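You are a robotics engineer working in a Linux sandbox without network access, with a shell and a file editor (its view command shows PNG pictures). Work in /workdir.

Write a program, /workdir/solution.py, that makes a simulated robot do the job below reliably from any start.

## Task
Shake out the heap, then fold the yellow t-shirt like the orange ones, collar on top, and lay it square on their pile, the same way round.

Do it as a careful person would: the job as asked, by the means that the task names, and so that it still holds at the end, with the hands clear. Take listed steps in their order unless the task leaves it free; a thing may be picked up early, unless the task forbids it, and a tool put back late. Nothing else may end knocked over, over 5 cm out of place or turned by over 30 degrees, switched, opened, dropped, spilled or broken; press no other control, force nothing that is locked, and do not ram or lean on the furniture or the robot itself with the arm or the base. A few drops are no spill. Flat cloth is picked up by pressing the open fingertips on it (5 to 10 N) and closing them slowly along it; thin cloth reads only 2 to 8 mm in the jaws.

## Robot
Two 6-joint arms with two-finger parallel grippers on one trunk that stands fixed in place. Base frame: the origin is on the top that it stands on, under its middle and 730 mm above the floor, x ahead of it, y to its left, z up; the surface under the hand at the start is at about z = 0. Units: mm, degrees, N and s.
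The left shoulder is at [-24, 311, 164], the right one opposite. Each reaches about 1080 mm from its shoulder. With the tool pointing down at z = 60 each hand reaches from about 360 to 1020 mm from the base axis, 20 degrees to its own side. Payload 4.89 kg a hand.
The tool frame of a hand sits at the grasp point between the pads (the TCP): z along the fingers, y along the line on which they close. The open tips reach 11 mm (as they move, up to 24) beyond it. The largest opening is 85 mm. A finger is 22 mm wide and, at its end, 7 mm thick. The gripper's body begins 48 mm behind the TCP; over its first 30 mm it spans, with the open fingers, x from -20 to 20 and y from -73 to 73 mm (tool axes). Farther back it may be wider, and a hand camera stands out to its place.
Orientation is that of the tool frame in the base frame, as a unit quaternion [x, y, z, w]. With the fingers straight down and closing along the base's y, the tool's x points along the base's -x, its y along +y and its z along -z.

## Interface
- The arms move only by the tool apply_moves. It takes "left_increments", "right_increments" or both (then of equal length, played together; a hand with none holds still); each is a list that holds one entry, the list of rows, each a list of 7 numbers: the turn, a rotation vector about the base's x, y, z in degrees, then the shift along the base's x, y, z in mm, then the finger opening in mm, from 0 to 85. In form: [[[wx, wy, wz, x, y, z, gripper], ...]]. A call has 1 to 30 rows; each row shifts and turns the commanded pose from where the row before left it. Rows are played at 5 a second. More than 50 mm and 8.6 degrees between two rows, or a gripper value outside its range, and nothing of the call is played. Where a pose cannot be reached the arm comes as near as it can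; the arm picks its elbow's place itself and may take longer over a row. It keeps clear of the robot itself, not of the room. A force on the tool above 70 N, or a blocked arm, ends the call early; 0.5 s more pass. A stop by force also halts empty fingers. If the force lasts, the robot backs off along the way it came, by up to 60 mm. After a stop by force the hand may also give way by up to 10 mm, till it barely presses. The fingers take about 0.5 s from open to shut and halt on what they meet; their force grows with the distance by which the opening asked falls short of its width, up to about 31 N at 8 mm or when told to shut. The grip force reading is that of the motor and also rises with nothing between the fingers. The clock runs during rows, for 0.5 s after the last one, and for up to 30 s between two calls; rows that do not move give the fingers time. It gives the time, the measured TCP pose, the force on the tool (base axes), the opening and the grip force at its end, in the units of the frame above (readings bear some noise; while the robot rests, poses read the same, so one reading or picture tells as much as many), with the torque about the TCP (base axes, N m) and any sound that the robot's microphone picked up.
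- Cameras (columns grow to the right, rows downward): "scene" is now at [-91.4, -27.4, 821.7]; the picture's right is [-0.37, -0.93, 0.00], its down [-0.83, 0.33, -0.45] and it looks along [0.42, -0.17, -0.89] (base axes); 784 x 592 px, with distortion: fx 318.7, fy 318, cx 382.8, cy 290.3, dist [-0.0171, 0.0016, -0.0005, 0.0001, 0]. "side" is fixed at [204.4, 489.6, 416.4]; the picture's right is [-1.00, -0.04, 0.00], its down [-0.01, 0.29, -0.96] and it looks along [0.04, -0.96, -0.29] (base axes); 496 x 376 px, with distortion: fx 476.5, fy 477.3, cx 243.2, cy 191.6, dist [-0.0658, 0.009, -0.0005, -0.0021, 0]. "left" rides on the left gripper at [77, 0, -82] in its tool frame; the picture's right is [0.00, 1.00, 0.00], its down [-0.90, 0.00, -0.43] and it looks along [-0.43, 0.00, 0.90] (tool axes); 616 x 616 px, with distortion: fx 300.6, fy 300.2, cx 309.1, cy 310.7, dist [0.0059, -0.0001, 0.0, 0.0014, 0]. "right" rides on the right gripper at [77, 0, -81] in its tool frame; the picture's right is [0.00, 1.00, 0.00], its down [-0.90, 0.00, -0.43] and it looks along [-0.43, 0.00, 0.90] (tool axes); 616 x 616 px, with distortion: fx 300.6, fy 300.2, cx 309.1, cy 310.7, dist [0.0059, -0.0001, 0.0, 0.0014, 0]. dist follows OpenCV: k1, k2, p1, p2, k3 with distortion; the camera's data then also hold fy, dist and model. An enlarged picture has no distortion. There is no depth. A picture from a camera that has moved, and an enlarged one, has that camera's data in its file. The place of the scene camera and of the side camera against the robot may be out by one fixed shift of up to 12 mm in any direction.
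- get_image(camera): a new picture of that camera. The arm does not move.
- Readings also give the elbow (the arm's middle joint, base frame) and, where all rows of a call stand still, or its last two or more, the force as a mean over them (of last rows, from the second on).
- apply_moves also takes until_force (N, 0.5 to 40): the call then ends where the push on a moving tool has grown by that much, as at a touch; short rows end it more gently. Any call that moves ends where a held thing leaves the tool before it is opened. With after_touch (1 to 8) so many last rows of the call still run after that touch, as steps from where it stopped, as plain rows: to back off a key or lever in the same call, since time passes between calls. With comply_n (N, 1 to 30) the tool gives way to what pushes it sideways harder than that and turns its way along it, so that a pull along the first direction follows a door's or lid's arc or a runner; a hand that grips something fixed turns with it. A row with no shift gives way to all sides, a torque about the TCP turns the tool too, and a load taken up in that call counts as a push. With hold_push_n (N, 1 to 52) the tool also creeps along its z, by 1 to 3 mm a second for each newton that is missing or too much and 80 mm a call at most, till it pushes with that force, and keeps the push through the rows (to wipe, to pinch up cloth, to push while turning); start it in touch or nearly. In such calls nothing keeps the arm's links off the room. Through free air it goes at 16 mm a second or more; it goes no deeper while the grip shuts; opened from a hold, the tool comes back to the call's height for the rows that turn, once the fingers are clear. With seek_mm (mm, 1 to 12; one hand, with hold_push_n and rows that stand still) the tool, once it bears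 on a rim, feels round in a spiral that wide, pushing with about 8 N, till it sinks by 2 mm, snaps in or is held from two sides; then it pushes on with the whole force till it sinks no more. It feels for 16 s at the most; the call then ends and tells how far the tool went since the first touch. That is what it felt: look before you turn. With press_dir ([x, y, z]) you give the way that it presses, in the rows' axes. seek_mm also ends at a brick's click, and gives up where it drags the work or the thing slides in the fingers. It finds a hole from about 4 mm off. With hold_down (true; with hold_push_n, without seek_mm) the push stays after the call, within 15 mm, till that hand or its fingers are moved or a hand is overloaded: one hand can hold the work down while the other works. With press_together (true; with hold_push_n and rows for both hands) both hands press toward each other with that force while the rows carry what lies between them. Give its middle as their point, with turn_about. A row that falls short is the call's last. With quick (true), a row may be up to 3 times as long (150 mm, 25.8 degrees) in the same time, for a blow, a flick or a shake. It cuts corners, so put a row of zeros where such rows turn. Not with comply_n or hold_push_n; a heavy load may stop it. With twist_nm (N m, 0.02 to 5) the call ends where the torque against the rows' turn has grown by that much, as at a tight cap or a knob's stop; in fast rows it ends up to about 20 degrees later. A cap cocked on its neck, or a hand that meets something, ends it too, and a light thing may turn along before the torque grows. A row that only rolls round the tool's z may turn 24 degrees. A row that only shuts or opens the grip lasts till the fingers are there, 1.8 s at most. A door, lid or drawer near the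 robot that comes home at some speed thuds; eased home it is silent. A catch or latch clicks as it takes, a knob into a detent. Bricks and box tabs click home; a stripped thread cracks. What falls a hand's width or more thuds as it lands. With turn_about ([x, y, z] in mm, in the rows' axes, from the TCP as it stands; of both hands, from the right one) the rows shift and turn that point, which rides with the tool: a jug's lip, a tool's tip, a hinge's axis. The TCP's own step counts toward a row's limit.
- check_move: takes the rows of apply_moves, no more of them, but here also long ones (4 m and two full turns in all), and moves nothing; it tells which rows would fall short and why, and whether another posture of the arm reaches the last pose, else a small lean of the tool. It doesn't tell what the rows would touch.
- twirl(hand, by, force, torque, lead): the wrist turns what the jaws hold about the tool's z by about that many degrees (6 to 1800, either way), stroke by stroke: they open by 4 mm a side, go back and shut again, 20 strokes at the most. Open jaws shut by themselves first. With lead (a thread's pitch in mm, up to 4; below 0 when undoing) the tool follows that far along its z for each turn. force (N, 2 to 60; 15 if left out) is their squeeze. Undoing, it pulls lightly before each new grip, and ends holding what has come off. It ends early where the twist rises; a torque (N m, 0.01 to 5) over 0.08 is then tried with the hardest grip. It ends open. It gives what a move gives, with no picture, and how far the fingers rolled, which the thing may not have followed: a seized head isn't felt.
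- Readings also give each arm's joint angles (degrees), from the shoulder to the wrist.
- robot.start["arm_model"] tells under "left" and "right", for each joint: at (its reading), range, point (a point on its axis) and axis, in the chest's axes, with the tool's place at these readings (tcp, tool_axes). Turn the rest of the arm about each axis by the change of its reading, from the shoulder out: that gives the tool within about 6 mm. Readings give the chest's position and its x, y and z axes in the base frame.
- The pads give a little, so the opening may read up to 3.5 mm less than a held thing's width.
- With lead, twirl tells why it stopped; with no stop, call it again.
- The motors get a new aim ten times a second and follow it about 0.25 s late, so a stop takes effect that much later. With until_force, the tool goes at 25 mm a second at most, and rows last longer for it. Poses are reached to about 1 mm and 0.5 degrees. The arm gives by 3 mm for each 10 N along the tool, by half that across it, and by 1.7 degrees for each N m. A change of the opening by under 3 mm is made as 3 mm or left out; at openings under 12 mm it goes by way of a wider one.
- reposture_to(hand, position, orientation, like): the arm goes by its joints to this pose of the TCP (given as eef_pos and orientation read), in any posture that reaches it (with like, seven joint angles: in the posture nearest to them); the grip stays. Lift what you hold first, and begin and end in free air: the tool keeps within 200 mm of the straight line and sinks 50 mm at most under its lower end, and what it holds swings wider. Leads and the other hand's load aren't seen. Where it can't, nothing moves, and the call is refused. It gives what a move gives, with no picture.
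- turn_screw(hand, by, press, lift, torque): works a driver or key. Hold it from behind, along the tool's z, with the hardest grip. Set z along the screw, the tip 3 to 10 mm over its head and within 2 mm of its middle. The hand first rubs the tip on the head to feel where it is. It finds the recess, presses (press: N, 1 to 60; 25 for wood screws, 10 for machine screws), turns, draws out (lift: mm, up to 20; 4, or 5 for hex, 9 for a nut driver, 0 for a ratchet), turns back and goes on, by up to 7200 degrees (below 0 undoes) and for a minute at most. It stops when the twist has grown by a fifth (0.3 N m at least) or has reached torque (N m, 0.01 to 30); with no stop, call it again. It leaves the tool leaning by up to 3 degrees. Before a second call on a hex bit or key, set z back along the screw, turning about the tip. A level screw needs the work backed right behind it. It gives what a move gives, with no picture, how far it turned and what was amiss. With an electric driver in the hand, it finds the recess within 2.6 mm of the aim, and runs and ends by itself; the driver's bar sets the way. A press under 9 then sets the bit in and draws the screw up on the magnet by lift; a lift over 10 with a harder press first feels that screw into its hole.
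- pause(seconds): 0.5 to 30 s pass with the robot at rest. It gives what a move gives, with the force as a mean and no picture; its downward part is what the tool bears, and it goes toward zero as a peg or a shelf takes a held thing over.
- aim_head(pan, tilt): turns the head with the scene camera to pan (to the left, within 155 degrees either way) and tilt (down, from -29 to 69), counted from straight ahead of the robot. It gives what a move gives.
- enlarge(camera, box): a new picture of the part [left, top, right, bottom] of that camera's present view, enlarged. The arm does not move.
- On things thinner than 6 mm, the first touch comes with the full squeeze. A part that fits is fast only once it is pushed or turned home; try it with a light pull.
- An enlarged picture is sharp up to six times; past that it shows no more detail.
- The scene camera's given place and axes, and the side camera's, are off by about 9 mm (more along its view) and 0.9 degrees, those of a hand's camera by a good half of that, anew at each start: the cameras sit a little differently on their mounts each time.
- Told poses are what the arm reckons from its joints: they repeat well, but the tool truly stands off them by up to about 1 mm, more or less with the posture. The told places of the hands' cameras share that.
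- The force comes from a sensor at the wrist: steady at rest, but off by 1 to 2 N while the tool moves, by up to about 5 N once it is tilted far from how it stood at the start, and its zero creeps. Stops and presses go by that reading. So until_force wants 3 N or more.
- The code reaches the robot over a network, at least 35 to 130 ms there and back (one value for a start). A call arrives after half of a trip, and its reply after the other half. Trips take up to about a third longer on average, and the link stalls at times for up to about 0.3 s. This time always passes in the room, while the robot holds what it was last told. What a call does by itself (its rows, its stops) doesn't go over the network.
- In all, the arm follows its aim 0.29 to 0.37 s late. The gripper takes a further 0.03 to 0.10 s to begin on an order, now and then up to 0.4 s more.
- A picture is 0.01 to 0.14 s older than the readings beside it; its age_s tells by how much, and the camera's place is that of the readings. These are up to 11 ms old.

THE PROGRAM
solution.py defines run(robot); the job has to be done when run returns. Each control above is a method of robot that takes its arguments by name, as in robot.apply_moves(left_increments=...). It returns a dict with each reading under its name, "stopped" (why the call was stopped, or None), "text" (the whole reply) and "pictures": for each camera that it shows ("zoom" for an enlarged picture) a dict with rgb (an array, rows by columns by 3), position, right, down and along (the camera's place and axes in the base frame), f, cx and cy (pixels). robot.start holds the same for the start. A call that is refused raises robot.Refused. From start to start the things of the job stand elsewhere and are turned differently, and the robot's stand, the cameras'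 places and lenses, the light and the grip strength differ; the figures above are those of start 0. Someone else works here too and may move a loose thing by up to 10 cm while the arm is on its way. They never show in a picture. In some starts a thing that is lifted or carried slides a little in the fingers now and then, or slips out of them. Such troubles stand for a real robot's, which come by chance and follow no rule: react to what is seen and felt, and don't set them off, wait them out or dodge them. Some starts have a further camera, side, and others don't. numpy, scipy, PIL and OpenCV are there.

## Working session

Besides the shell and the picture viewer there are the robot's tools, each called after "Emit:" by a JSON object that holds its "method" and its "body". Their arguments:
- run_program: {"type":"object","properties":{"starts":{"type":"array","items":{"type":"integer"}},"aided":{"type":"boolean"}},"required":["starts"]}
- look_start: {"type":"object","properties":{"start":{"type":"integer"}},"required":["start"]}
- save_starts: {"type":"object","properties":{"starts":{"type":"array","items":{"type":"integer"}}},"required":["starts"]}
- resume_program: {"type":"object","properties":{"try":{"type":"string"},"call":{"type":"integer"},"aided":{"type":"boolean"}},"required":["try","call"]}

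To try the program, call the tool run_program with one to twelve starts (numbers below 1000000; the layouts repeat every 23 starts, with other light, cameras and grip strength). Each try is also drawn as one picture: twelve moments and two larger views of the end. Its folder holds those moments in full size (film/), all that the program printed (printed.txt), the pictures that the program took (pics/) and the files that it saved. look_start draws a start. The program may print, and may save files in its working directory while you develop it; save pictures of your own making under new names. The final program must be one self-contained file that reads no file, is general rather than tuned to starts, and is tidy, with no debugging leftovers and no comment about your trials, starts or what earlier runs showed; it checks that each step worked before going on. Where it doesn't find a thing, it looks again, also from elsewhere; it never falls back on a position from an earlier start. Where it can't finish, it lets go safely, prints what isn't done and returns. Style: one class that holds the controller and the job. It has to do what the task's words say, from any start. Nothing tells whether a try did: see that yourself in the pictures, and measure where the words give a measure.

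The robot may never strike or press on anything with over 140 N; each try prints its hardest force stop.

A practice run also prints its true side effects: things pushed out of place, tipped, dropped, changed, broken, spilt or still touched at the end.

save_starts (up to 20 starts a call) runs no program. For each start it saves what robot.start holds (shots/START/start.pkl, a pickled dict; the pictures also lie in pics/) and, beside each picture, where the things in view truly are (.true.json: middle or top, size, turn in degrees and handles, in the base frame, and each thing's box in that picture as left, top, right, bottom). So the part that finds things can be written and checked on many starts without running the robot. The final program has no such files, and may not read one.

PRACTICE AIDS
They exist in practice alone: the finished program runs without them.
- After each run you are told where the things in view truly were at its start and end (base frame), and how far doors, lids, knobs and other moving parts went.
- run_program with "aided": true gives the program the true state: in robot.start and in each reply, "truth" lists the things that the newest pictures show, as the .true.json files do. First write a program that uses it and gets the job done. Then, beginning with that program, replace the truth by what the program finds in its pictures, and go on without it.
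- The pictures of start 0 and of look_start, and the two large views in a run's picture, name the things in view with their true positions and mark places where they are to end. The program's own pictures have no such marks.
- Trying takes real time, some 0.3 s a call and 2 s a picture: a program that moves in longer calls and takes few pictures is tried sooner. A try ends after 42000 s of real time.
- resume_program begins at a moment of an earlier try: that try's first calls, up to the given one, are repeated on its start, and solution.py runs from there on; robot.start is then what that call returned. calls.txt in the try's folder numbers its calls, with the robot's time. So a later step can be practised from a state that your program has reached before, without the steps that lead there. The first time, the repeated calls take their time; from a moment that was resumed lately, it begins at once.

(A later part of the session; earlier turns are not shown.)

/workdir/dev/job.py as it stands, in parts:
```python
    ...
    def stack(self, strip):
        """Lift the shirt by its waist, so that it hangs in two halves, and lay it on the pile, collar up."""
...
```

View /workdir/tmp/m1.png

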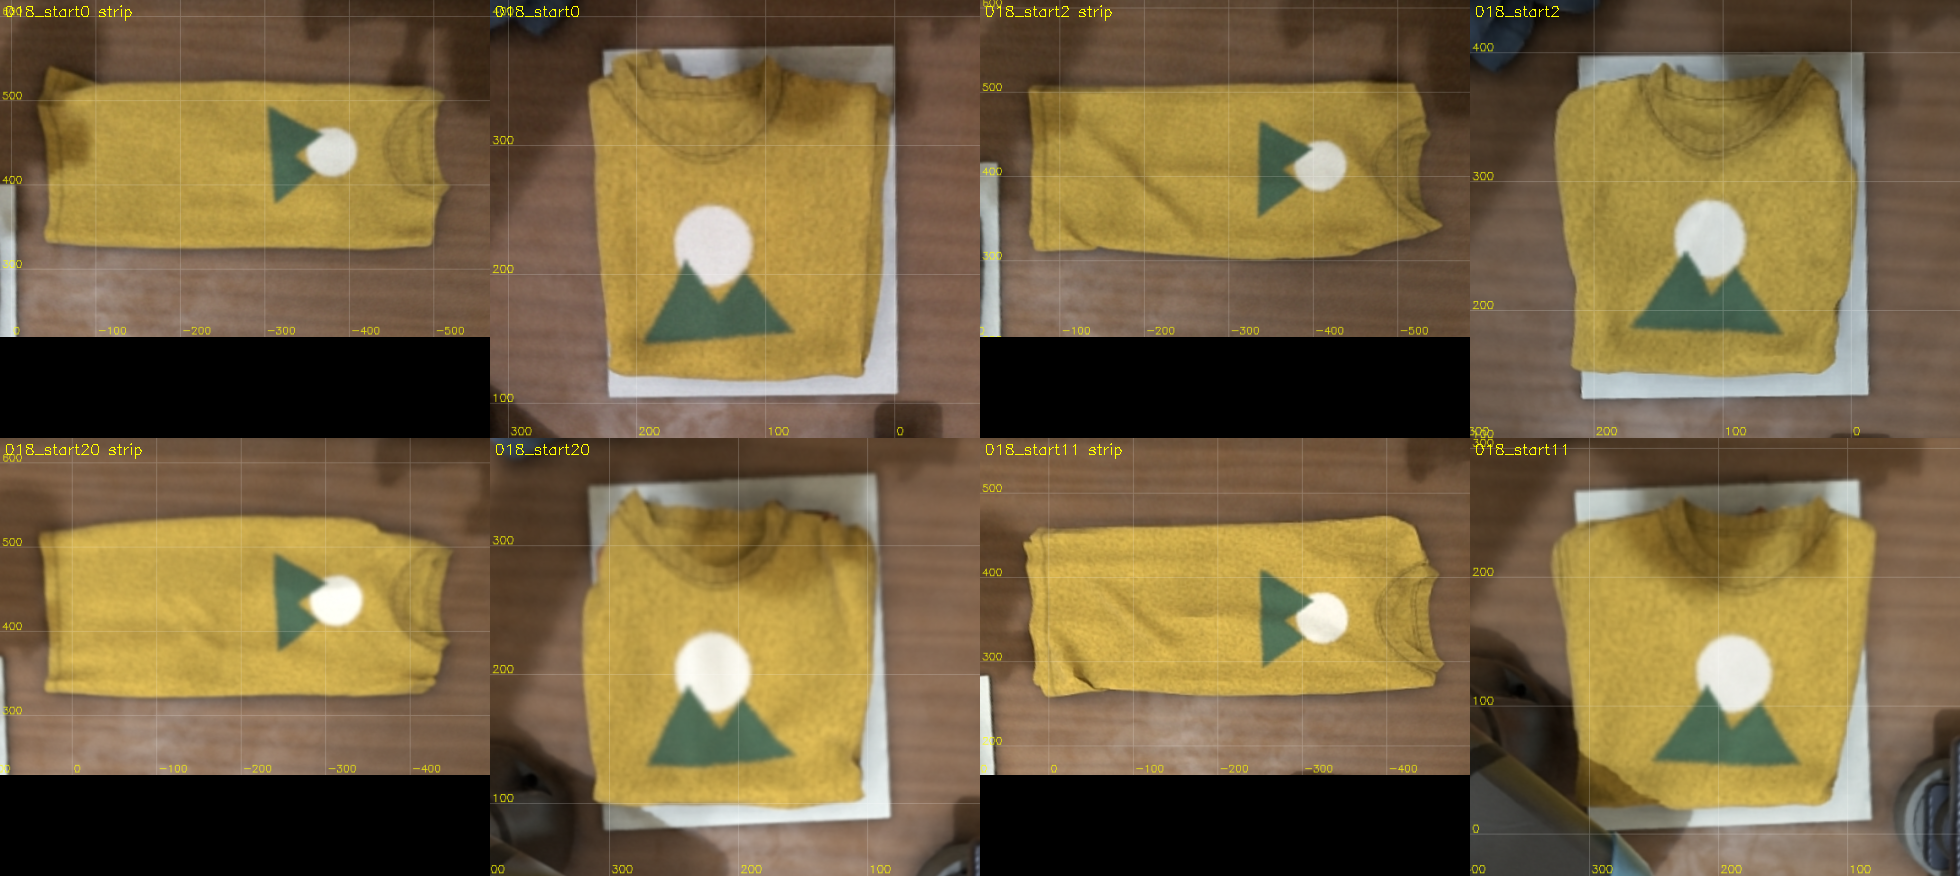

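```bash
cd /workdir/tmp && python3 looks3.py 018 6 0 2 5 9
```

```text
(no output)
```

View /workdir/tmp/m1.png

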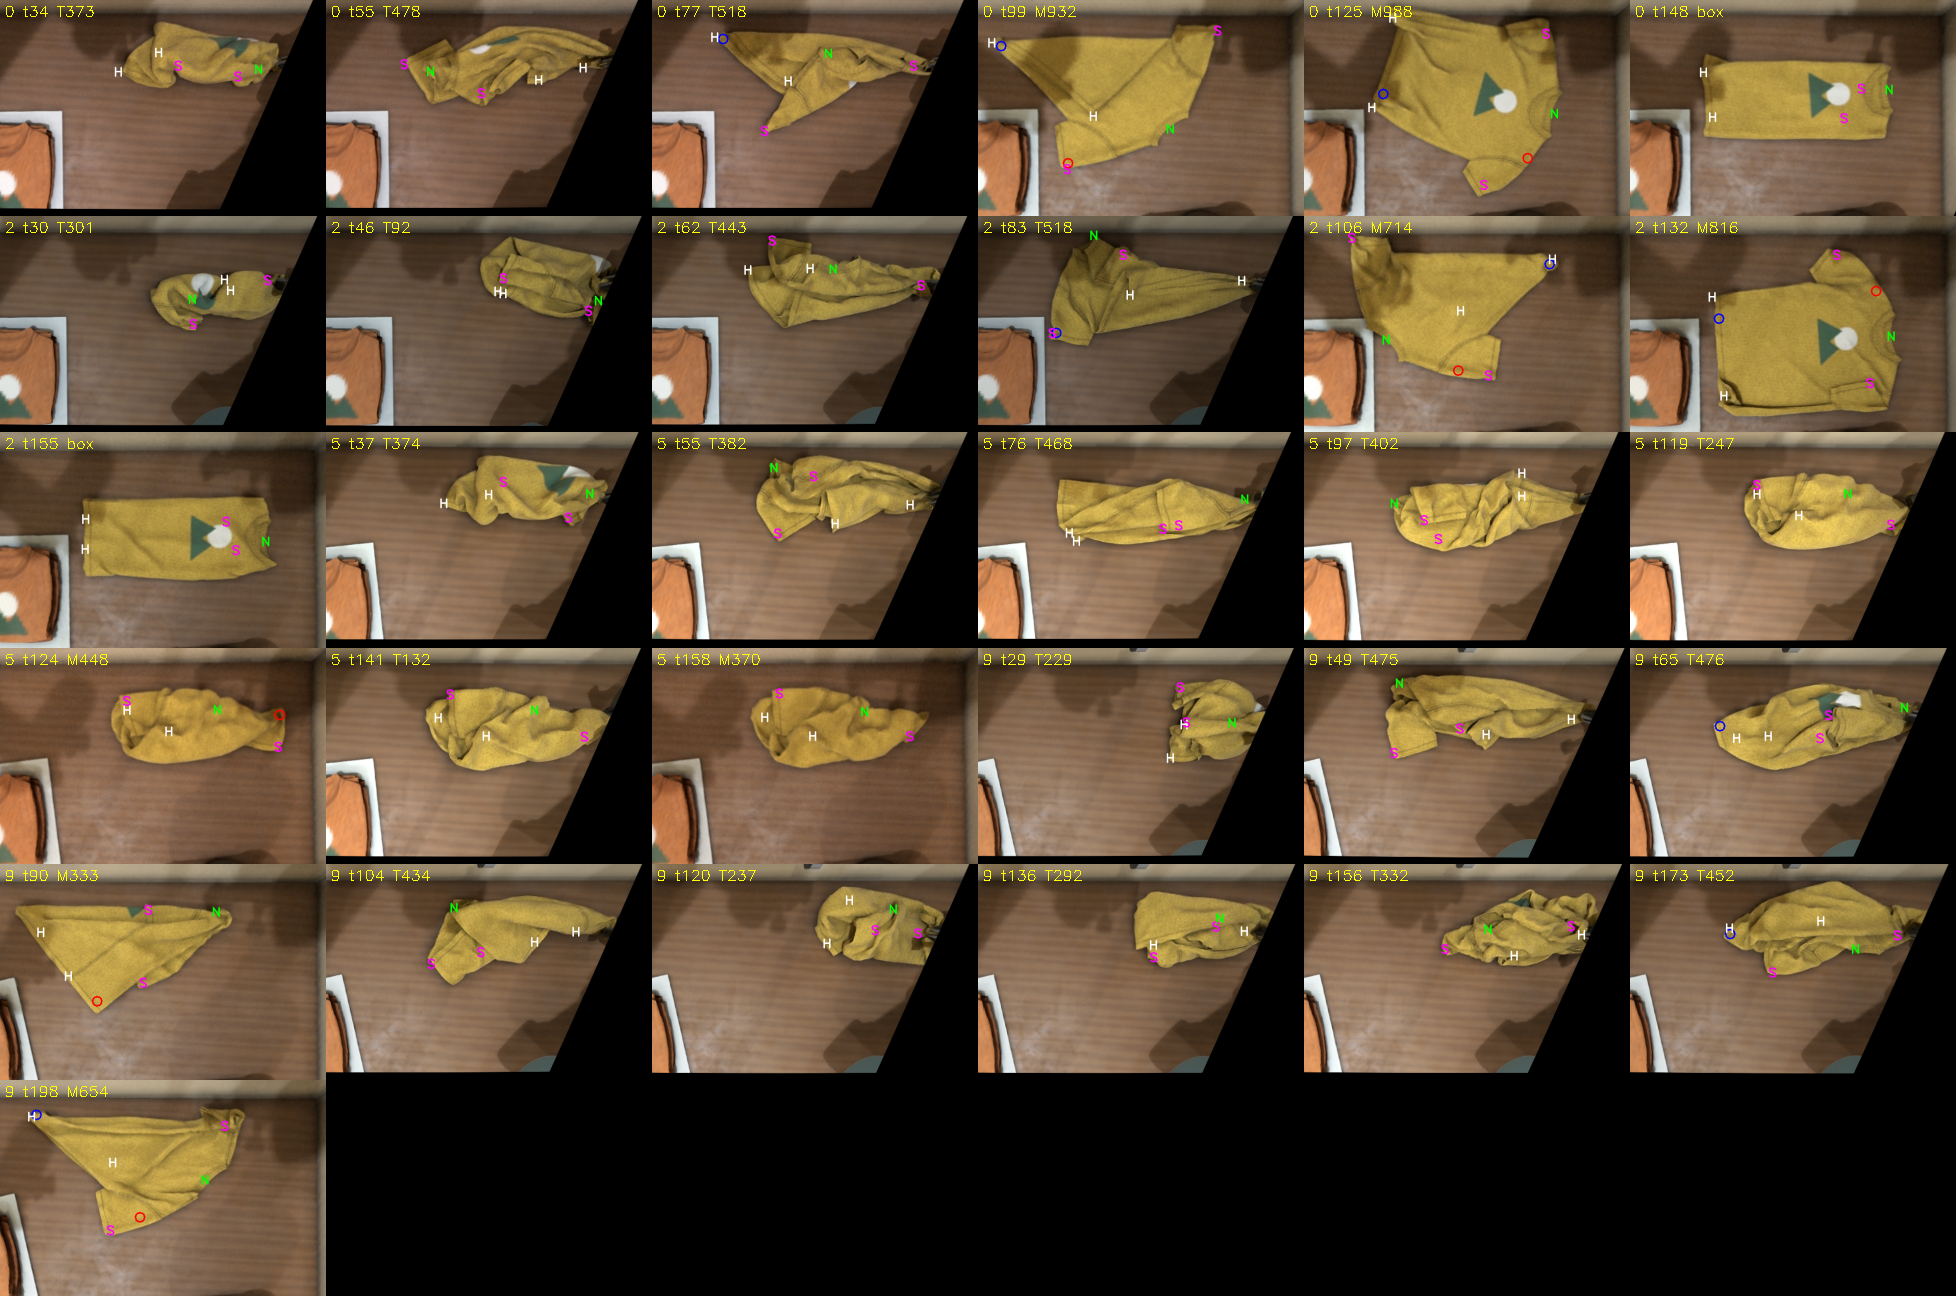

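```bash
cd /workdir/tmp && python3 looks3.py 018 6 17 20 11 13 19 && cp m1.png m2.png && python3 looks3.py 018 6 1 4 24; cd ..; for r in 010 017 018; do echo RUN $r; for d in runs/${r}_start*; do echo -n "$(basename $d): "; grep -E "^(trailing|== lay_by_ends|== shake)" $d/log.txt | awk '{ if ($1=="trailing") printf "%d ", $NF; else printf "%s ", ($2=="lay_by_ends"?"|D|":"/") }'; echo; done; done
```

```text
RUN 010
010_start0: / 307 412 489 
010_start10: / 452 474 483 / 495 
010_start13: / 452 450 500 
010_start14: / 414 522 
010_start17: / 431 381 458 500 
010_start19: / 402 484 453 501 
010_start2: / 461 417 534 
010_start20: / 350 420 450 543 
010_start3: / 374 459 514 / 510 
010_start5: / 444 473 493 
010_start6: / 417 452 493 
010_start9: / 456 444 463 / 496 
RUN 017
017_start0: / 436 428 489 / 417 463 417 469 410 
017_start1: / 326 522 / 528 / 538 
017_start11: / 484 406 436 527 / 500 
017_start13: / 271 476 430 469 416 / 455 463 498 
017_start17: / 425 438 472 / 443 388 377 435 527 
017_start18: / 410 476 451 464 530 
017_start2: / 373 483 514 / 515 / 491 
017_start20: / 426 476 490 / 504 
017_start4: / 463 394 445 487 / 529 / 527 
017_start5: / 431 466 / 474 478 446 371 460 
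017_start6: / 444 488 437 466 504 
017_start9: / 444 464 445 477 / / 521 
RUN 018
018_start0: / 373 478 518 |D| 
018_start1: / 256 433 441 420 336 / 392 316 471 |D| 
018_start11: / 443 299 492 |D| 
018_start13: / 230 407 377 474 |D| / 501 |D| 
018_start17: / 287 358 410 420 422 |D| 
018_start19: / 398 489 442 464 |D| 
018_start2: / 301 92 443 518 |D| 
018_start20: / 338 452 304 320 457 |D| 
018_start24: / 297 409 447 473 |D| / 432 433 365 351 364 
018_start4: / 473 372 359 330 433 |D| 
018_start5: / 374 382 468 402 247 / 132 
018_start9: / 229 475 476 |D| / 434 237 292 332 452 |D| 
```

View /workdir/tmp/m2.png

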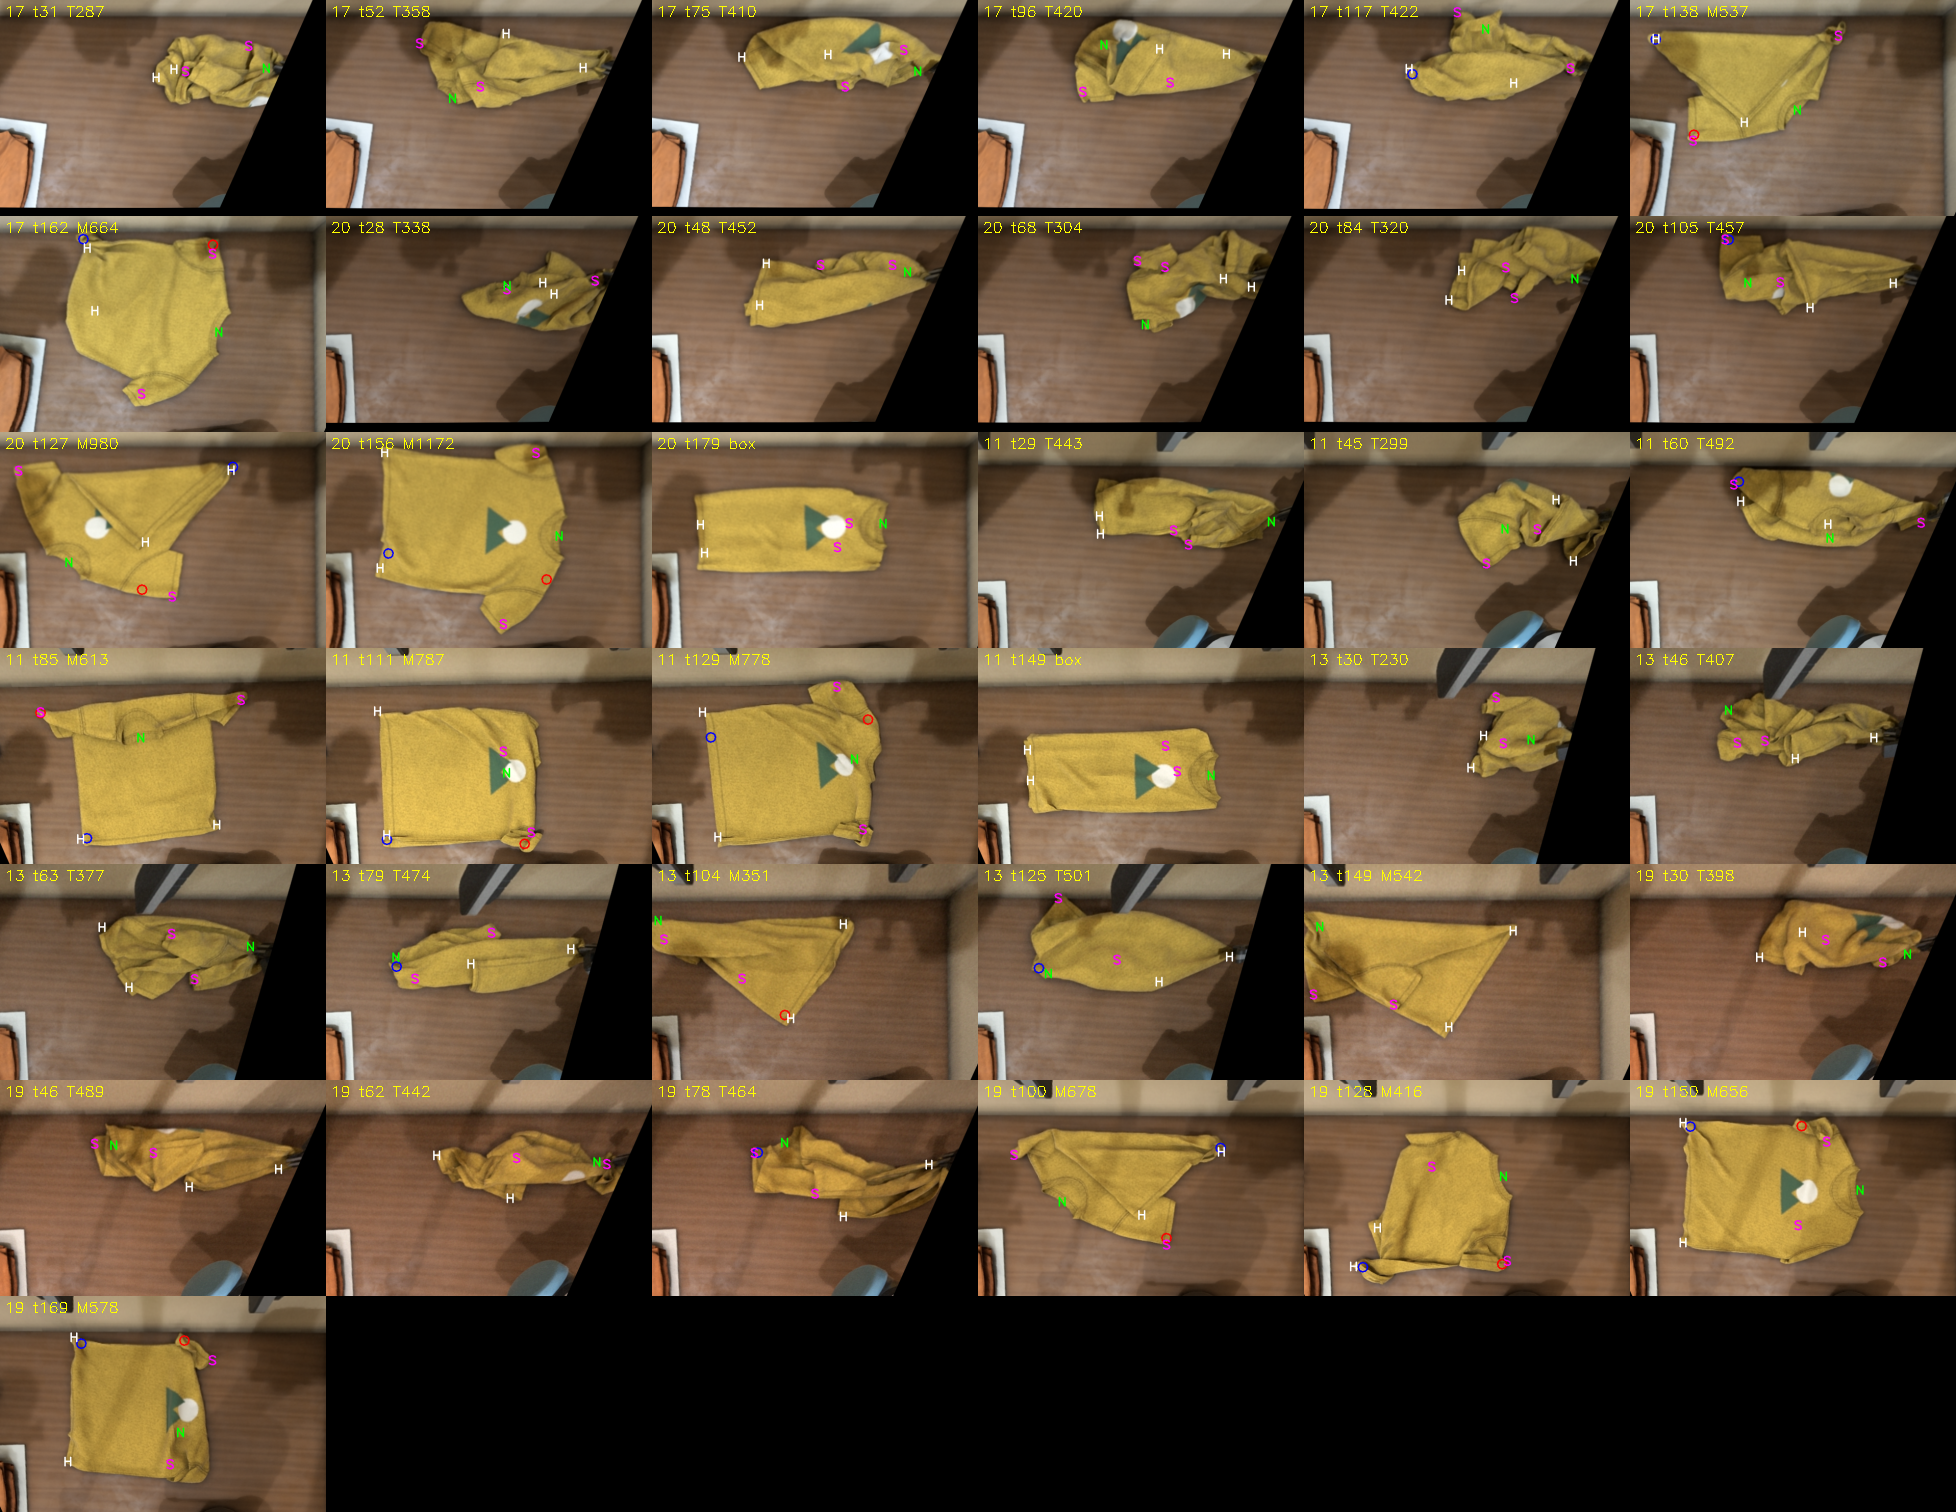

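View /workdir/tmp/m1.png

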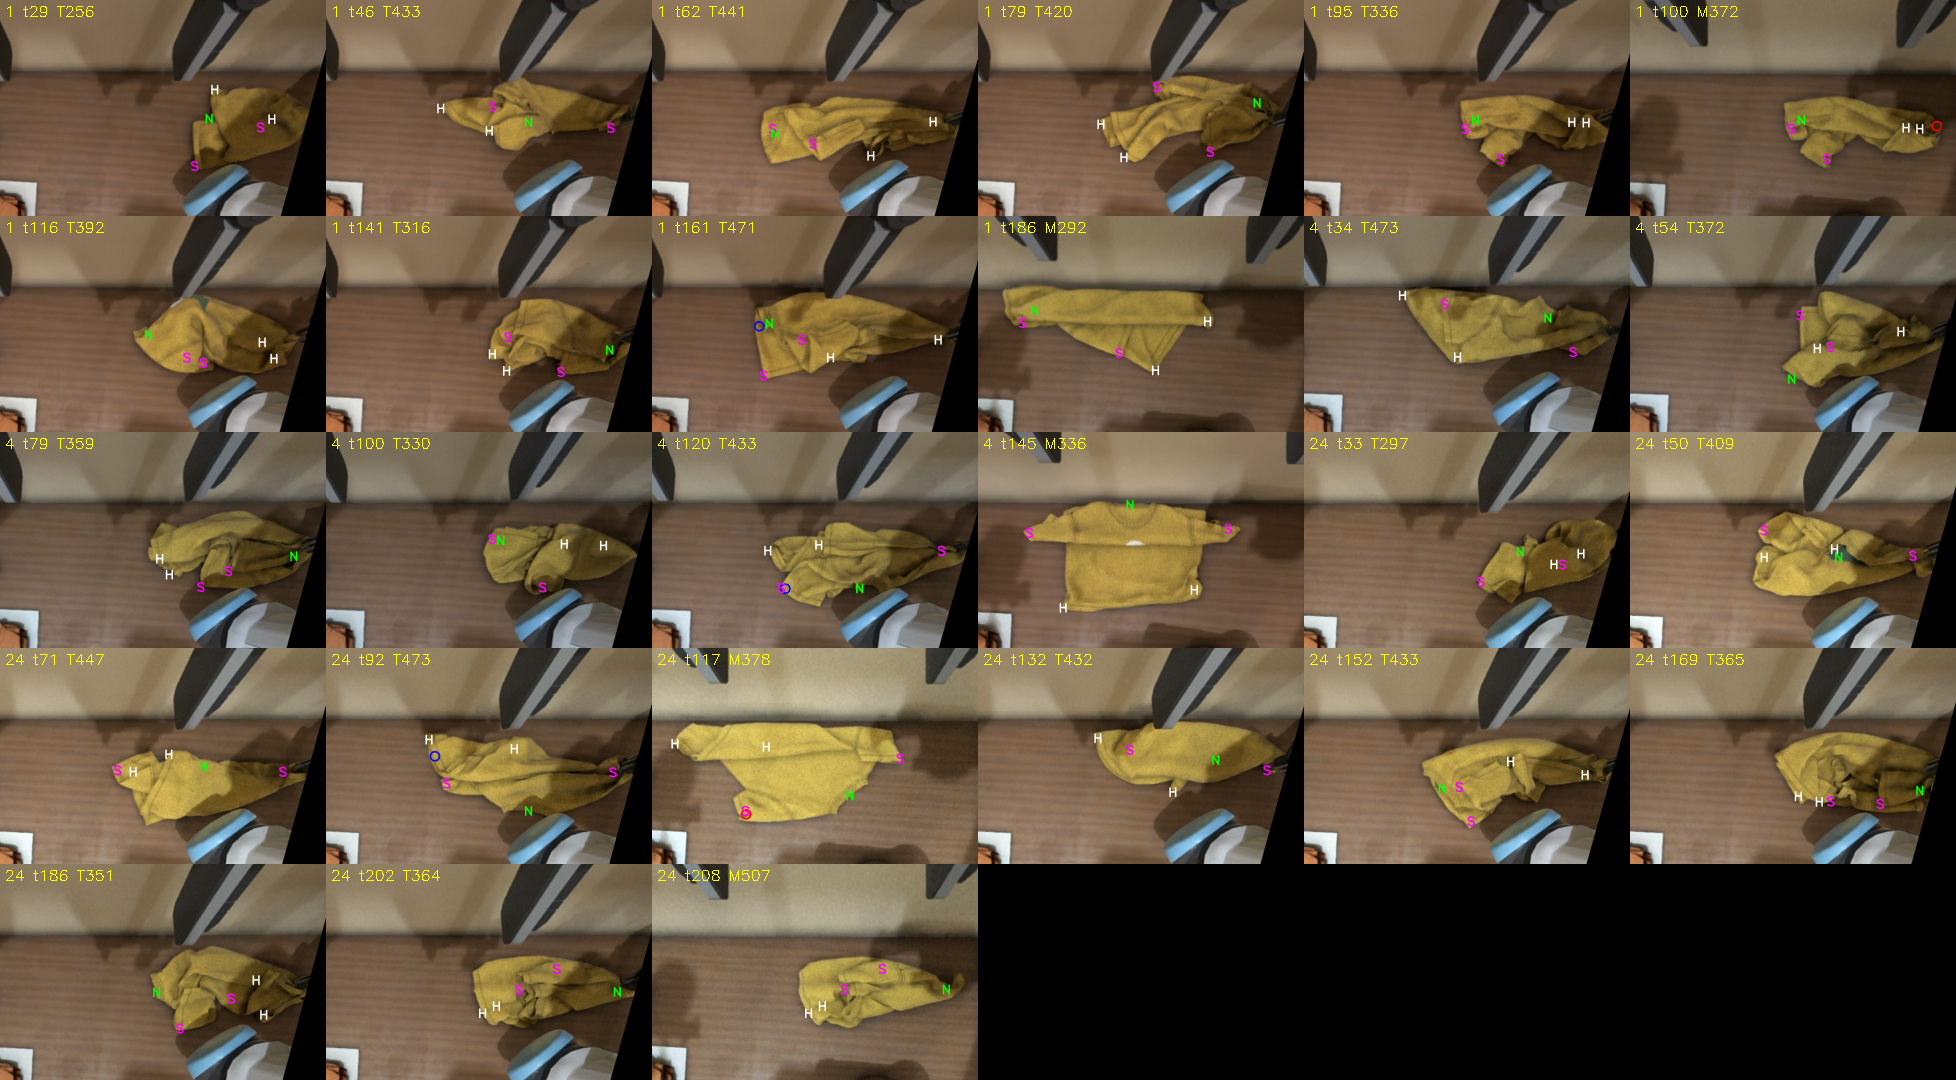

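```bash
cd /workdir && for f in job_010 job_017; do echo "#### $f"; awk '/def shake_and_string_out/,/def hang|def shake\(|def lay_/' dev/$f.py | head -70; done; grep -n "string" dev/e8.py; sed -n 1,60p runs/018_start9/log.txt | cut -c1-220
```

```text
#### job_010
    def shake_and_string_out(self):
        """Shake the shirt in the right hand and lay it in a line; return its far tip, way out and length."""
        lane, end = self.wall_x - 135, self.wall_y + 120
        route = [stop(z=170), stop((lane - 70, end + 350), 590, speed=550)]
        route += [stop(z=z, speed=700) for z in (590, 480, 480, 590, 590, 480, 480, 590)]
        route += [stop((lane - 10, end + 540), 585, speed=450), stop(rows=2), stop((lane, end + 440), 470),
                  stop((lane, end + 70), 70, speed=450), stop((lane, end), 30, speed=350)]
        aside = stop((self.wall_x - 330, self.wall_y + 1030), 430, 0, speed=600)
        watch = stop((self.wall_x - 230, end + 480), 400, 0, grip=85, speed=600)
        self.move(right=route, left=[aside] * (len(route) - 2) + [watch])
        self.check_hold("right")
        mask = self.shirt_mask(self.colours(self.photograph("left"), 6.0))
        here = self.pose("right")[:2]
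        tips = self.find_tips(mask)
        if not tips:
            raise Trouble("no corner of the shirt sticks out")
        tip, out, _ = max(tips, key=lambda found: np.linalg.norm(found[0] - here))
        return tip, out, np.linalg.norm(tip - here)

    def shake_out(self, mask, match):
        """Shake the shirt by one tip after another till it hangs full length, then lay it out by both ends."""
        grasp, self.lowest_tip = self.choose_tip(mask, match), None
        for enough in (485, 485, 460, 420):
            self.pinch({"right": grasp}, clearance=150.0)
            tip, out, length = self.shake_and_string_out()
            grasp = self.corner_grasp(tip, out)
            if length > enough:
                break
            self.move(right=self.withdrawal("right"), left=[stop((self.wall_x - 330, self.wall_y + 1030), 430)])
        else:
            raise Trouble("the shirt stays tangled")
        self.pinch({"left": grasp})
        self.lay_out(self.wall_y + 410, 1, 330.0)
        self.lowest_tip = self.pose("left")[:2]

    def hang(self, middle, height):
#### job_017
    def shake_and_string_out(self):
        """Shake the shirt in the right hand and lay it in a line; return its far tip, way out and length."""
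        lane, end = self.wall_x - 135, self.wall_y + 120
        route = [stop(z=480 if self.over_pile(self.pose("right")[:2]) else 170), stop((lane - 70, end + 350), 590, speed=550)]
        route += [stop(z=z, speed=700) for z in (590, 480, 480, 590, 590, 480, 480, 590)]
        route += [stop((lane - 10, end + 540), 585, speed=450), stop(rows=2), stop((lane, end + 440), 470),
                  stop((lane, end + 70), 70, speed=450), stop((lane, end), 30, speed=350)]
        watch = stop((self.wall_x - 230, end + 480), 400, 0, grip=85, speed=600)
        self.move(right=route, left=[self.aside("left")] * (len(route) - 2) + [watch])
        self.check_hold("right")
        mask = self.shirt_mask(self.colours(self.photograph("left"), 6.0))
        here = self.pose("right")[:2]
        tips = self.find_tips(mask)
        if not tips:
            raise Trouble("no corner of the shirt sticks out")
        tip, out, _ = max(tips, key=lambda found: np.linalg.norm(found[0] - here))
        return tip, out, np.linalg.norm(tip - here)

    def shake_out(self, mask, match):
        """Shake the shirt by one tip after another till it hangs full length, then lay it out by both ends.

        From a sleeve the opposite hem corner hangs lowest, and the other way round.
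        """
        grasp, by_sleeve = self.choose_tip(mask, match)
        if grasp.place[1] > self.pose("left")[1] - 200:
            self.move(left=[self.aside("left")])
        for enough in (450, 540, 450, 420) if by_sleeve else (490, 520, 460, 470, 420):
            self.pinch({"right": grasp}, clearance=150.0)
            tip, out, length = self.shake_and_string_out()
            grasp = self.corner_grasp(tip, out)
            if length > enough:
                break
            self.move(right=self.withdrawal("right"), left=[self.aside("left")])
        else:
            raise Trouble("the shirt stays tangled")
        self.pinch({"left": grasp})
        self.lay_out(self.wall_y + 410, 1, 330.0)

    def lay_out(self, y, way, drop):
START 9 None
#1 t=1.2 real=3 aim_head [] {'pan': -15, 'tilt': 55}  
#2 t=2.8 real=4 apply_moves [3] {}  
      left [294, 180, 430, 0, 0, 0] F [0.2, -0.1, 0.0] gap 85.3
      right [389, -260, 451, 0, 0, 0] F [0.3, 0.5, -0.3] gap 85.3
#3 t=None real=1 get_image [] {'camera': 'left'}  
   truth [{"name":"yellow t-shirt","centre":[283.0,-137.0,35.0],"corners":[[183.0,-109.0,6.0],[218.0,-234.0,10.0],[368.0,-175.0,10.0],[351.0,-28.0,4.0]],"top_z":128.0,"own_corners":[[288.0,-56.0,2.0],[306.0,-132.0,1.0],[
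pile [223.0, 203.23] 12.2 [219.42, 198.73]
#4 t=None real=2 get_image [] {'camera': 'right'}  
   truth [{"name":"yellow t-shirt","centre":[283.0,-137.0,35.0],"corners":[[183.0,-109.0,6.0],[218.0,-234.0,10.0],[368.0,-175.0,10.0],[351.0,-28.0,4.0]],"top_z":128.0,"own_corners":[[288.0,-56.0,2.0],[306.0,-132.0,1.0],[
sun 0.0
#5 t=5.1 real=6 apply_moves [6] {}  
      left [198, 143, 440, -114, 0, 0] F [0.4, 0.6, -0.2] gap 85.3
      right [410, -410, 429, 0, 0, 0] F [-0.2, 0.4, 0.4] gap 85.3
#6 t=None real=2 get_image [] {'camera': 'left'}  
   truth [{"name":"yellow t-shirt","centre":[283.0,-137.0,35.0],"corners":[[183.0,-109.0,6.0],[218.0,-234.0,10.0],[368.0,-175.0,10.0],[351.0,-28.0,4.0]],"top_z":128.0,"own_corners":[[288.0,-56.0,2.0],[306.0,-132.0,1.0],[
#7 t=7.8 real=6 apply_moves [9] {}  
      left [249, 264, 440, 67, 0, 0] F [0.2, 0.0, 0.1] gap 85.3
      right [410, -409, 430, 0, 0, 0] F [-0.1, 0.1, 0.4] gap 85.3
#8 t=None real=1 get_image [] {'camera': 'left'}  
   truth [{"name":"yellow t-shirt","centre":[283.0,-137.0,35.0],"corners":[[183.0,-109.0,6.0],[218.0,-234.0,10.0],[368.0,-175.0,10.0],[351.0,-28.0,4.0]],"top_z":128.0,"own_corners":[[288.0,-56.0,2.0],[306.0,-132.0,1.0],[
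camera left [-3.15, -0.28]
#9 t=9.7 real=5 apply_moves [4] {}  
      left [310, 371, 430, 0, 0, 0] F [-0.3, 0.2, 0.2] gap 85.3
      right [305, -190, 440, -59, 0, 0] F [0.6, 0.2, -0.1] gap 85.3
#10 t=None real=1 get_image [] {'camera': 'right'}  
   truth [{"name":"yellow t-shirt","centre":[283.0,-137.0,35.0],"corners":[[183.0,-109.0,6.0],[218.0,-234.0,10.0],[368.0,-175.0,10.0],[351.0,-28.0,4.0]],"top_z":128.0,"own_corners":[[288.0,-56.0,2.0],[306.0,-132.0,1.0],[
#11 t=12.3 real=8 apply_moves [9] {}  
      left [311, 370, 431, 0, 0, 0] F [-0.2, 0.4, 0.1] gap 85.3
      right [238, -79, 440, 122, 0, 0] F [0.0, -0.2, 0.6] gap 85.3
#12 t=None real=2 get_image [] {'camera': 'right'}  
   truth [{"name":"yellow t-shirt","centre":[283.0,-137.0,35.0],"corners":[[183.0,-109.0,6.0],[218.0,-234.0,10.0],[368.0,-175.0,10.0],[351.0,-28.0,4.0]],"top_z":128.0,"own_corners":[[288.0,-56.0,2.0],[306.0,-132.0,1.0],[
camera right [-10.81, -0.46]
#13 t=14.6 real=7 apply_moves [6] {}  
      left [252, 167, 430, 0, 0, 0] F [-0.1, 0.5, -0.5] gap 85.3
      right [390, -260, 451, 0, 0, 0] F [-0.3, 0.5, -0.2] gap 85.3
#14 t=None real=2 get_image [] {'camera': 'left'}  
   truth [{"name":"yellow t-shirt","centre":[283.0,-137.0,35.0],"corners":[[183.0,-109.0,6.0],[218.0,-234.0,10.0],[368.0,-175.0,10.0],[351.0,-28.0,4.0]],"top_z":128.0,"own_corners":[[288.0,-56.0,2.0],[306.0,-132.0,1.0],[
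pile [224.34, 201.93] 12.05 [220.59, 198.65]
#15 t=None real=2 get_image [] {'camera': 'right'}  
   truth [{"name":"yellow t-shirt","centre":[283.0,-137.0,35.0],"corners":[[183.0,-109.0,6.0],[218.0,-234.0,10.0],[368.0,-175.0,10.0],[351.0,-28.0,4.0]],"top_z":128.0,"own_corners":[[288.0,-56.0,2.0],[306.0,-132.0,1.0],[
sun 0.0
match 246 [83.0, 189.0] -35.9
== shake_out 14.6
pinch {'right': [328.0, -181.0]}
#16 t=17.1 real=47 apply_moves [7] {}  
      right [328, -181, 8, -70, 0, 0] F [-1.4, -1.8, 17.6] gap 41.1
#17 t=20.2 real=203 apply_moves [8] {'hold_push_n': 7.0}  
      right [327, -181, 10, -70, 0, 0] F [-0.5, -0.3, 6.0] gap 11.2
#18 t=22.3 real=144 apply_moves [4] {}  
      right [327, -182, 20, -70, 0, 0] F [0.6, 0.1, 0.3] gap 4.7
#19 t=29.2 real=306 apply_moves [28] {}  
      left [410, -40, 399, 0, 0, 0] F [0.0, 0.5, 0.3] gap 85.3
      right [505, -539, 31, -70, 30, 0] F [0.7, 1.4, 0.5] gap 4.7
#20 t=None real=5 get_image [] {'camera': 'left'}  
   truth [{"name":"yellow t-shirt","centre":[496.0,-444.0,31.0],"corners":[[399.0,-340.0,2.0],[431.0,-516.0,30.0],[536.0,-544.0,15.0],[586.0,-354.0,2.0]],"top_z":82.0,"own_corners":[[399.0,-340.0,2.0],[485.0,-375.0,10.0]
trailing [398.0, -336.0] [-0.65, 0.76] 229.52
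#21 t=31.4 real=66 apply_moves [6] {}  
      left [309, 370, 430, 0, 0, 0] F [0.6, -0.3, 0.2] gap 85.3
      right [493, -538, 140, -70, 30, 0] F [0.6, 1.2, -0.5] gap 33.5
```

```bash
cd /workdir/tmp && cat > chain.py <<'E'
import numpy as np, math
def rows_of(route, start):
    """route: (ahead,z,speed,rows) -> rows at 5 Hz as the timetable makes them"""
    out=[np.array(start,float)]
    for a,z,sp,n in route:
        g=np.array([a,z],float); d=np.linalg.norm(g-out[-1]); c=max(n,math.ceil(d/(sp*0.2)-0.1),1); s=out[-1].copy()
        out+=[s+(g-s)*(i+1)/c for i in range(c)]
    return np.array(out)
def follow(rows, dt, T=None, tau=0.09, stretch=1.0):
    t=np.arange(0,(T or len(rows)*0.2*stretch+1.0),dt)
    p=np.stack([np.interp(t,np.arange(len(rows))*0.2*stretch,c) for c in rows.T],1)
    from scipy.signal import lfilter
    a=dt/(tau+dt)
    for _ in range(2): p=lfilter([a],[1,a-1],p-p[0],axis=0)+p[0]
    return p
def simulate(hand, L, drag=0.5, mu=0.6, mass=None, N=14, dt=0.004, wall=None, trace=False, quad=0.0):
    """hand: (T,B,2); L,drag,mu: (B,)"""
    T,B,_=hand.shape; L=np.broadcast_to(L,(B,)).astype(np.float32); seg=(L/N)[:,None]
    drag=np.broadcast_to(drag,(B,))[:,None].astype(np.float32); mu=np.broadcast_to(mu,(B,))[:,None].astype(np.float32); quad=np.broadcast_to(quad,(B,))[:,None].astype(np.float32)
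    m=np.ones(N+1) if mass is None else np.interp(np.linspace(0,1,N+1),np.linspace(0,1,len(mass)),mass)
    w=(1/m).astype(np.float32); w[0]=0
    x=(hand[0,:,0:1]+0*seg*np.arange(N+1)).astype(np.float32); z=(hand[0,:,1:2]-seg*np.arange(N+1)).astype(np.float32)
    z=np.maximum(z,0)
    vx=np.zeros_like(x); vz=np.zeros_like(x); tr=[]
    for t in range(1,T):
        tx=np.gradient(x,axis=1); tz=np.gradient(z,axis=1); n=np.hypot(tx,tz)+1e-6; tx/=n; tz/=n
        vn=-vx*tz+vz*tx; k=np.minimum(quad*np.abs(vn)*dt/1000,0.5)*vn
        vx=vx*(1-drag*dt)+k*tz; vz=vz*(1-drag*dt)-9810*dt-k*tx
        px=x+vx*dt; pz=z+vz*dt; px[:,0]=hand[t,:,0]; pz[:,0]=hand[t,:,1]
        push=np.zeros_like(x)
        for it in range(6):
            for o in (0,1):
                a=slice(o,N,2); b=slice(o+1,N+1,2)
                dx=px[:,b]-px[:,a]; dz=pz[:,b]-pz[:,a]; d=np.hypot(dx,dz)+1e-6
                c=(d-np.clip(d,0.8*seg,seg))/d/(w[a]+w[b])
                px[:,a]+=w[a]*c*dx; pz[:,a]+=w[a]*c*dz; px[:,b]-=w[b]*c*dx; pz[:,b]-=w[b]*c*dz
            pen=np.maximum(-pz,0); pz+=pen
            s=px-x; px-=np.clip(s,-mu*pen,mu*pen)
            if wall is not None: px=np.minimum(px,wall)
        vx=(px-x)/dt; vz=(pz-z)/dt; x,z=px,pz
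        if trace and t%25==0: tr.append((x.copy(),z.copy()))
    return (x,z,tr) if trace else (x,z)
def run(routes,Ls,drags=(0.5,),mus=(0.6,),stretches=(1.0,),quads=(0.0,),**k):
    import itertools
    T=max(len(r) for r in routes)*0.2*max(stretches)+1.0
    combos=list(itertools.product(range(len(routes)),stretches,drags,quads,mus,Ls))
    H={(i,s):follow(routes[i],0.004,T,stretch=s) for i in range(len(routes)) for s in stretches}
    hand=np.stack([H[c[:2]] for c in combos],1).astype(np.float32); c=np.array(combos)
    r=simulate(hand,c[:,5],c[:,2],c[:,4],quad=c[:,3],**k)
    sh=(len(routes),len(stretches),len(drags),len(quads),len(mus),len(Ls),-1)
    return (r[0].reshape(sh),r[1].reshape(sh))+tuple(r[2:])
E
cat > ch1.py <<'E'
from chain import *
shake=[(None,z,700,1) for z in (590,480,480,590,590,480,480,590)]
def full(at,rest,frm=450): return rows_of([(frm,170,400,1),(at,590,550,1)]+[(at,)+s[1:] for s in shake]+rest,(frm,20))
r010=full(350,[(540,585,450,1),(540,585,400,2),(440,470,400,1),(70,70,450,1),(0,30,350,1)])
r018=full(490,[(650,585,450,1),(650,585,450,1),(500,520,450,1),(200,280,500,1),(50,70,450,1),(0,30,350,1)])
for r in (r010,r018): r[:4,1]=590
Ls=(380,430,480,530,570)
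x,z=run([r010,r018],Ls,drags=(0.2,1.0,2.0),quads=(0,3,8),mass=[0.2,0.7,1,1,0.6])
np.set_printoptions(linewidth=200,suppress=True,precision=0)
for j,d in enumerate((0.2,1.0,2.0)):
  for q,qq in enumerate((0,3,8)):
    print(d,qq,'010',x[0,0,j,q,0].max(-1),x[0,0,j,q,0,:,-1],' 018',x[1,0,j,q,0].max(-1),x[1,0,j,q,0,:,-1])
E
time python3 ch1.py
```

```text
0.2 0 010 [345. 312. 404. 455. 563.] [323. 312. 404. 455. 563.]  018 [303. 281. 266. 409. 492.] [259. 159. 225. 409. 492.]
0.2 3 010 [323. 367. 467. 523. 563.] [323. 367. 467. 523. 563.]  018 [306. 365. 447. 520. 563.] [306. 365. 447. 520. 563.]
0.2 8 010 [372. 422. 473. 523. 563.] [372. 422. 473. 523. 563.]  018 [363. 421. 472. 522. 563.] [363. 421. 472. 522. 563.]
1.0 0 010 [323. 367. 411. 523. 563.] [323. 367. 411. 523. 563.]  018 [285. 262. 373. 473. 553.] [263. 262. 373. 473. 553.]
1.0 3 010 [370. 421. 473. 523. 563.] [370. 421. 473. 523. 563.]  018 [327. 395. 469. 522. 563.] [327. 395. 469. 522. 563.]
1.0 8 010 [372. 422. 473. 523. 523.] [372. 422. 473. 523. 490.]  018 [369. 421. 472. 522. 563.] [369. 421. 472. 522. 563.]
2.0 0 010 [371. 416. 473. 523. 563.] [371. 416. 473. 523. 563.]  018 [301. 358. 443. 522. 563.] [301. 358. 443. 522. 563.]
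2.0 3 010 [372. 422. 473. 523. 563.] [372. 422. 473. 523. 563.]  018 [351. 419. 472. 522. 563.] [351. 419. 472. 522. 563.]
2.0 8 010 [372. 422. 473. 523. 523.] [372. 422. 473. 523. 490.]  018 [371. 421. 472. 522. 522.] [371. 421. 472. 522. 489.]
real	0m1.583s
user	0m1.614s
sys	0m0.088s
```

```bash
cd /workdir/tmp && cat > ch2.py <<'E'
from chain import *
import itertools,sys
np.set_printoptions(linewidth=200,suppress=True,precision=0)
rng=np.random.default_rng(int(sys.argv[1]))
def pre(at,frm): 
    r=rows_of([(frm,170,400,1),(at,590,550,4)]+[(at,z,700,1) for z in (590,480,480,590,590,480,480,590)],(frm,20)); return r
def sim(cands,conds):
    hs=[];P=[]
    for c in cands:
        for L,drag,quad,st,frm in conds:
            p=pre(c[0,0],frm); r=np.vstack([p[-13:],c[1:]])
            hs.append(follow(r,0.005,(13+len(c))*0.2*1.1+0.6,stretch=st)); P.append((L,drag,quad,frm))
    P=np.array(P); hand=np.stack(hs,1).astype(np.float32)
    hand[:,:,1]=np.where(np.arange(len(hand))[:,None]<1,590,hand[:,:,1])
    # start hanging at full height, moving over from frm
    k=int(1.3/0.005); hand[:k,:,1]=np.maximum(hand[:k,:,1],0*hand[:k,:,1]+585)
    x,z,tr=simulate(hand,P[:,0],P[:,1],0.6,mass=[0.2,0.7,1,1,0.6],quad=P[:,2],dt=0.005,trace=True,N=12)
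    X=np.stack([t[0] for t in tr]);Z=np.stack([t[1] for t in tr])
    late=slice(int(2.6/0.125),None)
    far=X[late].max((0,2)); touch=np.where(Z[late][...,-1]<3,X[late][...,-1],0).max(0)
    sh=(len(cands),len(conds))
    return (x[:,-1]-P[:,0]).reshape(sh),far.reshape(sh),(touch-x[:,-1]).reshape(sh)
def conds(n): return [(rng.uniform(400,575),rng.uniform(0.15,1.0),rng.choice([0,0,1.5]),rng.uniform(1,1.1),rng.uniform(250,600)) for _ in range(n)]
def fix(c):
    c=c.copy(); c[:,0]=np.clip(c[:,0],0,650); c[:,1]=np.clip(c[:,1],30,590); c[0,1]=590; c[-1]=(0,30); return c
def cost(cs,cd):
    e,far,drag=sim(cs,cd)
    steps=np.linalg.norm(np.diff(np.array(cs),axis=1),axis=2); acc=np.linalg.norm(np.diff(np.array(cs),2,axis=1),axis=2)
    return (np.minimum(-e-5,150).clip(0)).mean(1)+(np.maximum(far-760,0)).mean(1)*0.5-0.15*np.minimum(drag,90).mean(1)+(np.maximum(steps-125,0)).sum(1)+0.02*acc.sum(1),e,far,drag
if __name__=='__main__':
    K=int(sys.argv[2])
    base=rows_of([(620,585,450,1),(620,585,400,2),(540,400,600,1),(70,70,600,1),(0,30,350,1)],(430,590))
    mean=np.stack([np.interp(np.linspace(0,len(base)-1,K+1),np.arange(len(base)),c) for c in base.T],1); sd=np.full_like(mean,35.)
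    from scipy.ndimage import gaussian_filter1d
    for it in range(28):
        n=gaussian_filter1d(rng.normal(size=(90,)+mean.shape),1.0,axis=1)*1.8
        cs=[fix(mean+sd*k) for k in n]; c,e,far,drag=cost(cs,conds(20)); b=np.argsort(c)[:14]; el=np.array(cs)[b]
        mean=el.mean(0); sd=0.7*sd+0.3*el.std(0)+1
    mean=fix(mean); c,e,far,drag=cost([mean,base[:K+1] if len(base)>K else np.vstack([base]+[base[-1:]]*(K+1-len(base)))],conds(200))
    print(mean.T); print(c,np.percentile(e,[5,20,50],axis=1).T,np.percentile(far,[50,95],axis=1).T,np.percentile(drag,[5,50],axis=1).T)
E
(timeout 560 python3 ch2.py 0 12 > a.txt &  timeout 560 python3 ch2.py 1 15 > b.txt; wait); cat a.txt b.txt
```

```text
[[587. 620. 636. 627. 583. 529. 472. 370. 283. 211. 136.  57.   0.]
 [590. 585. 585. 583. 573. 484. 391. 350. 288. 231. 166.  97.  30.]]
[-4. -5.] [[ -9.  -8.  -8.]
 [-23. -17.  44.]] [[680. 711.]
 [726. 756.]] [[ 48. 114.]
 [ 68.  97.]]
[[501. 530. 568. 607. 628. 628. 615. 548. 478. 400. 327. 262. 200. 126.  67.   0.]
 [590. 575. 572. 573. 579. 577. 552. 473. 404. 343. 292. 237. 187. 134.  86.  30.]]
[-6. 14.] [[ -9.  -8.  -8.]
 [-77. -72.  -9.]] [[684. 712.]
 [727. 761.]] [[ 95. 118.]
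 [118. 154.]]
```

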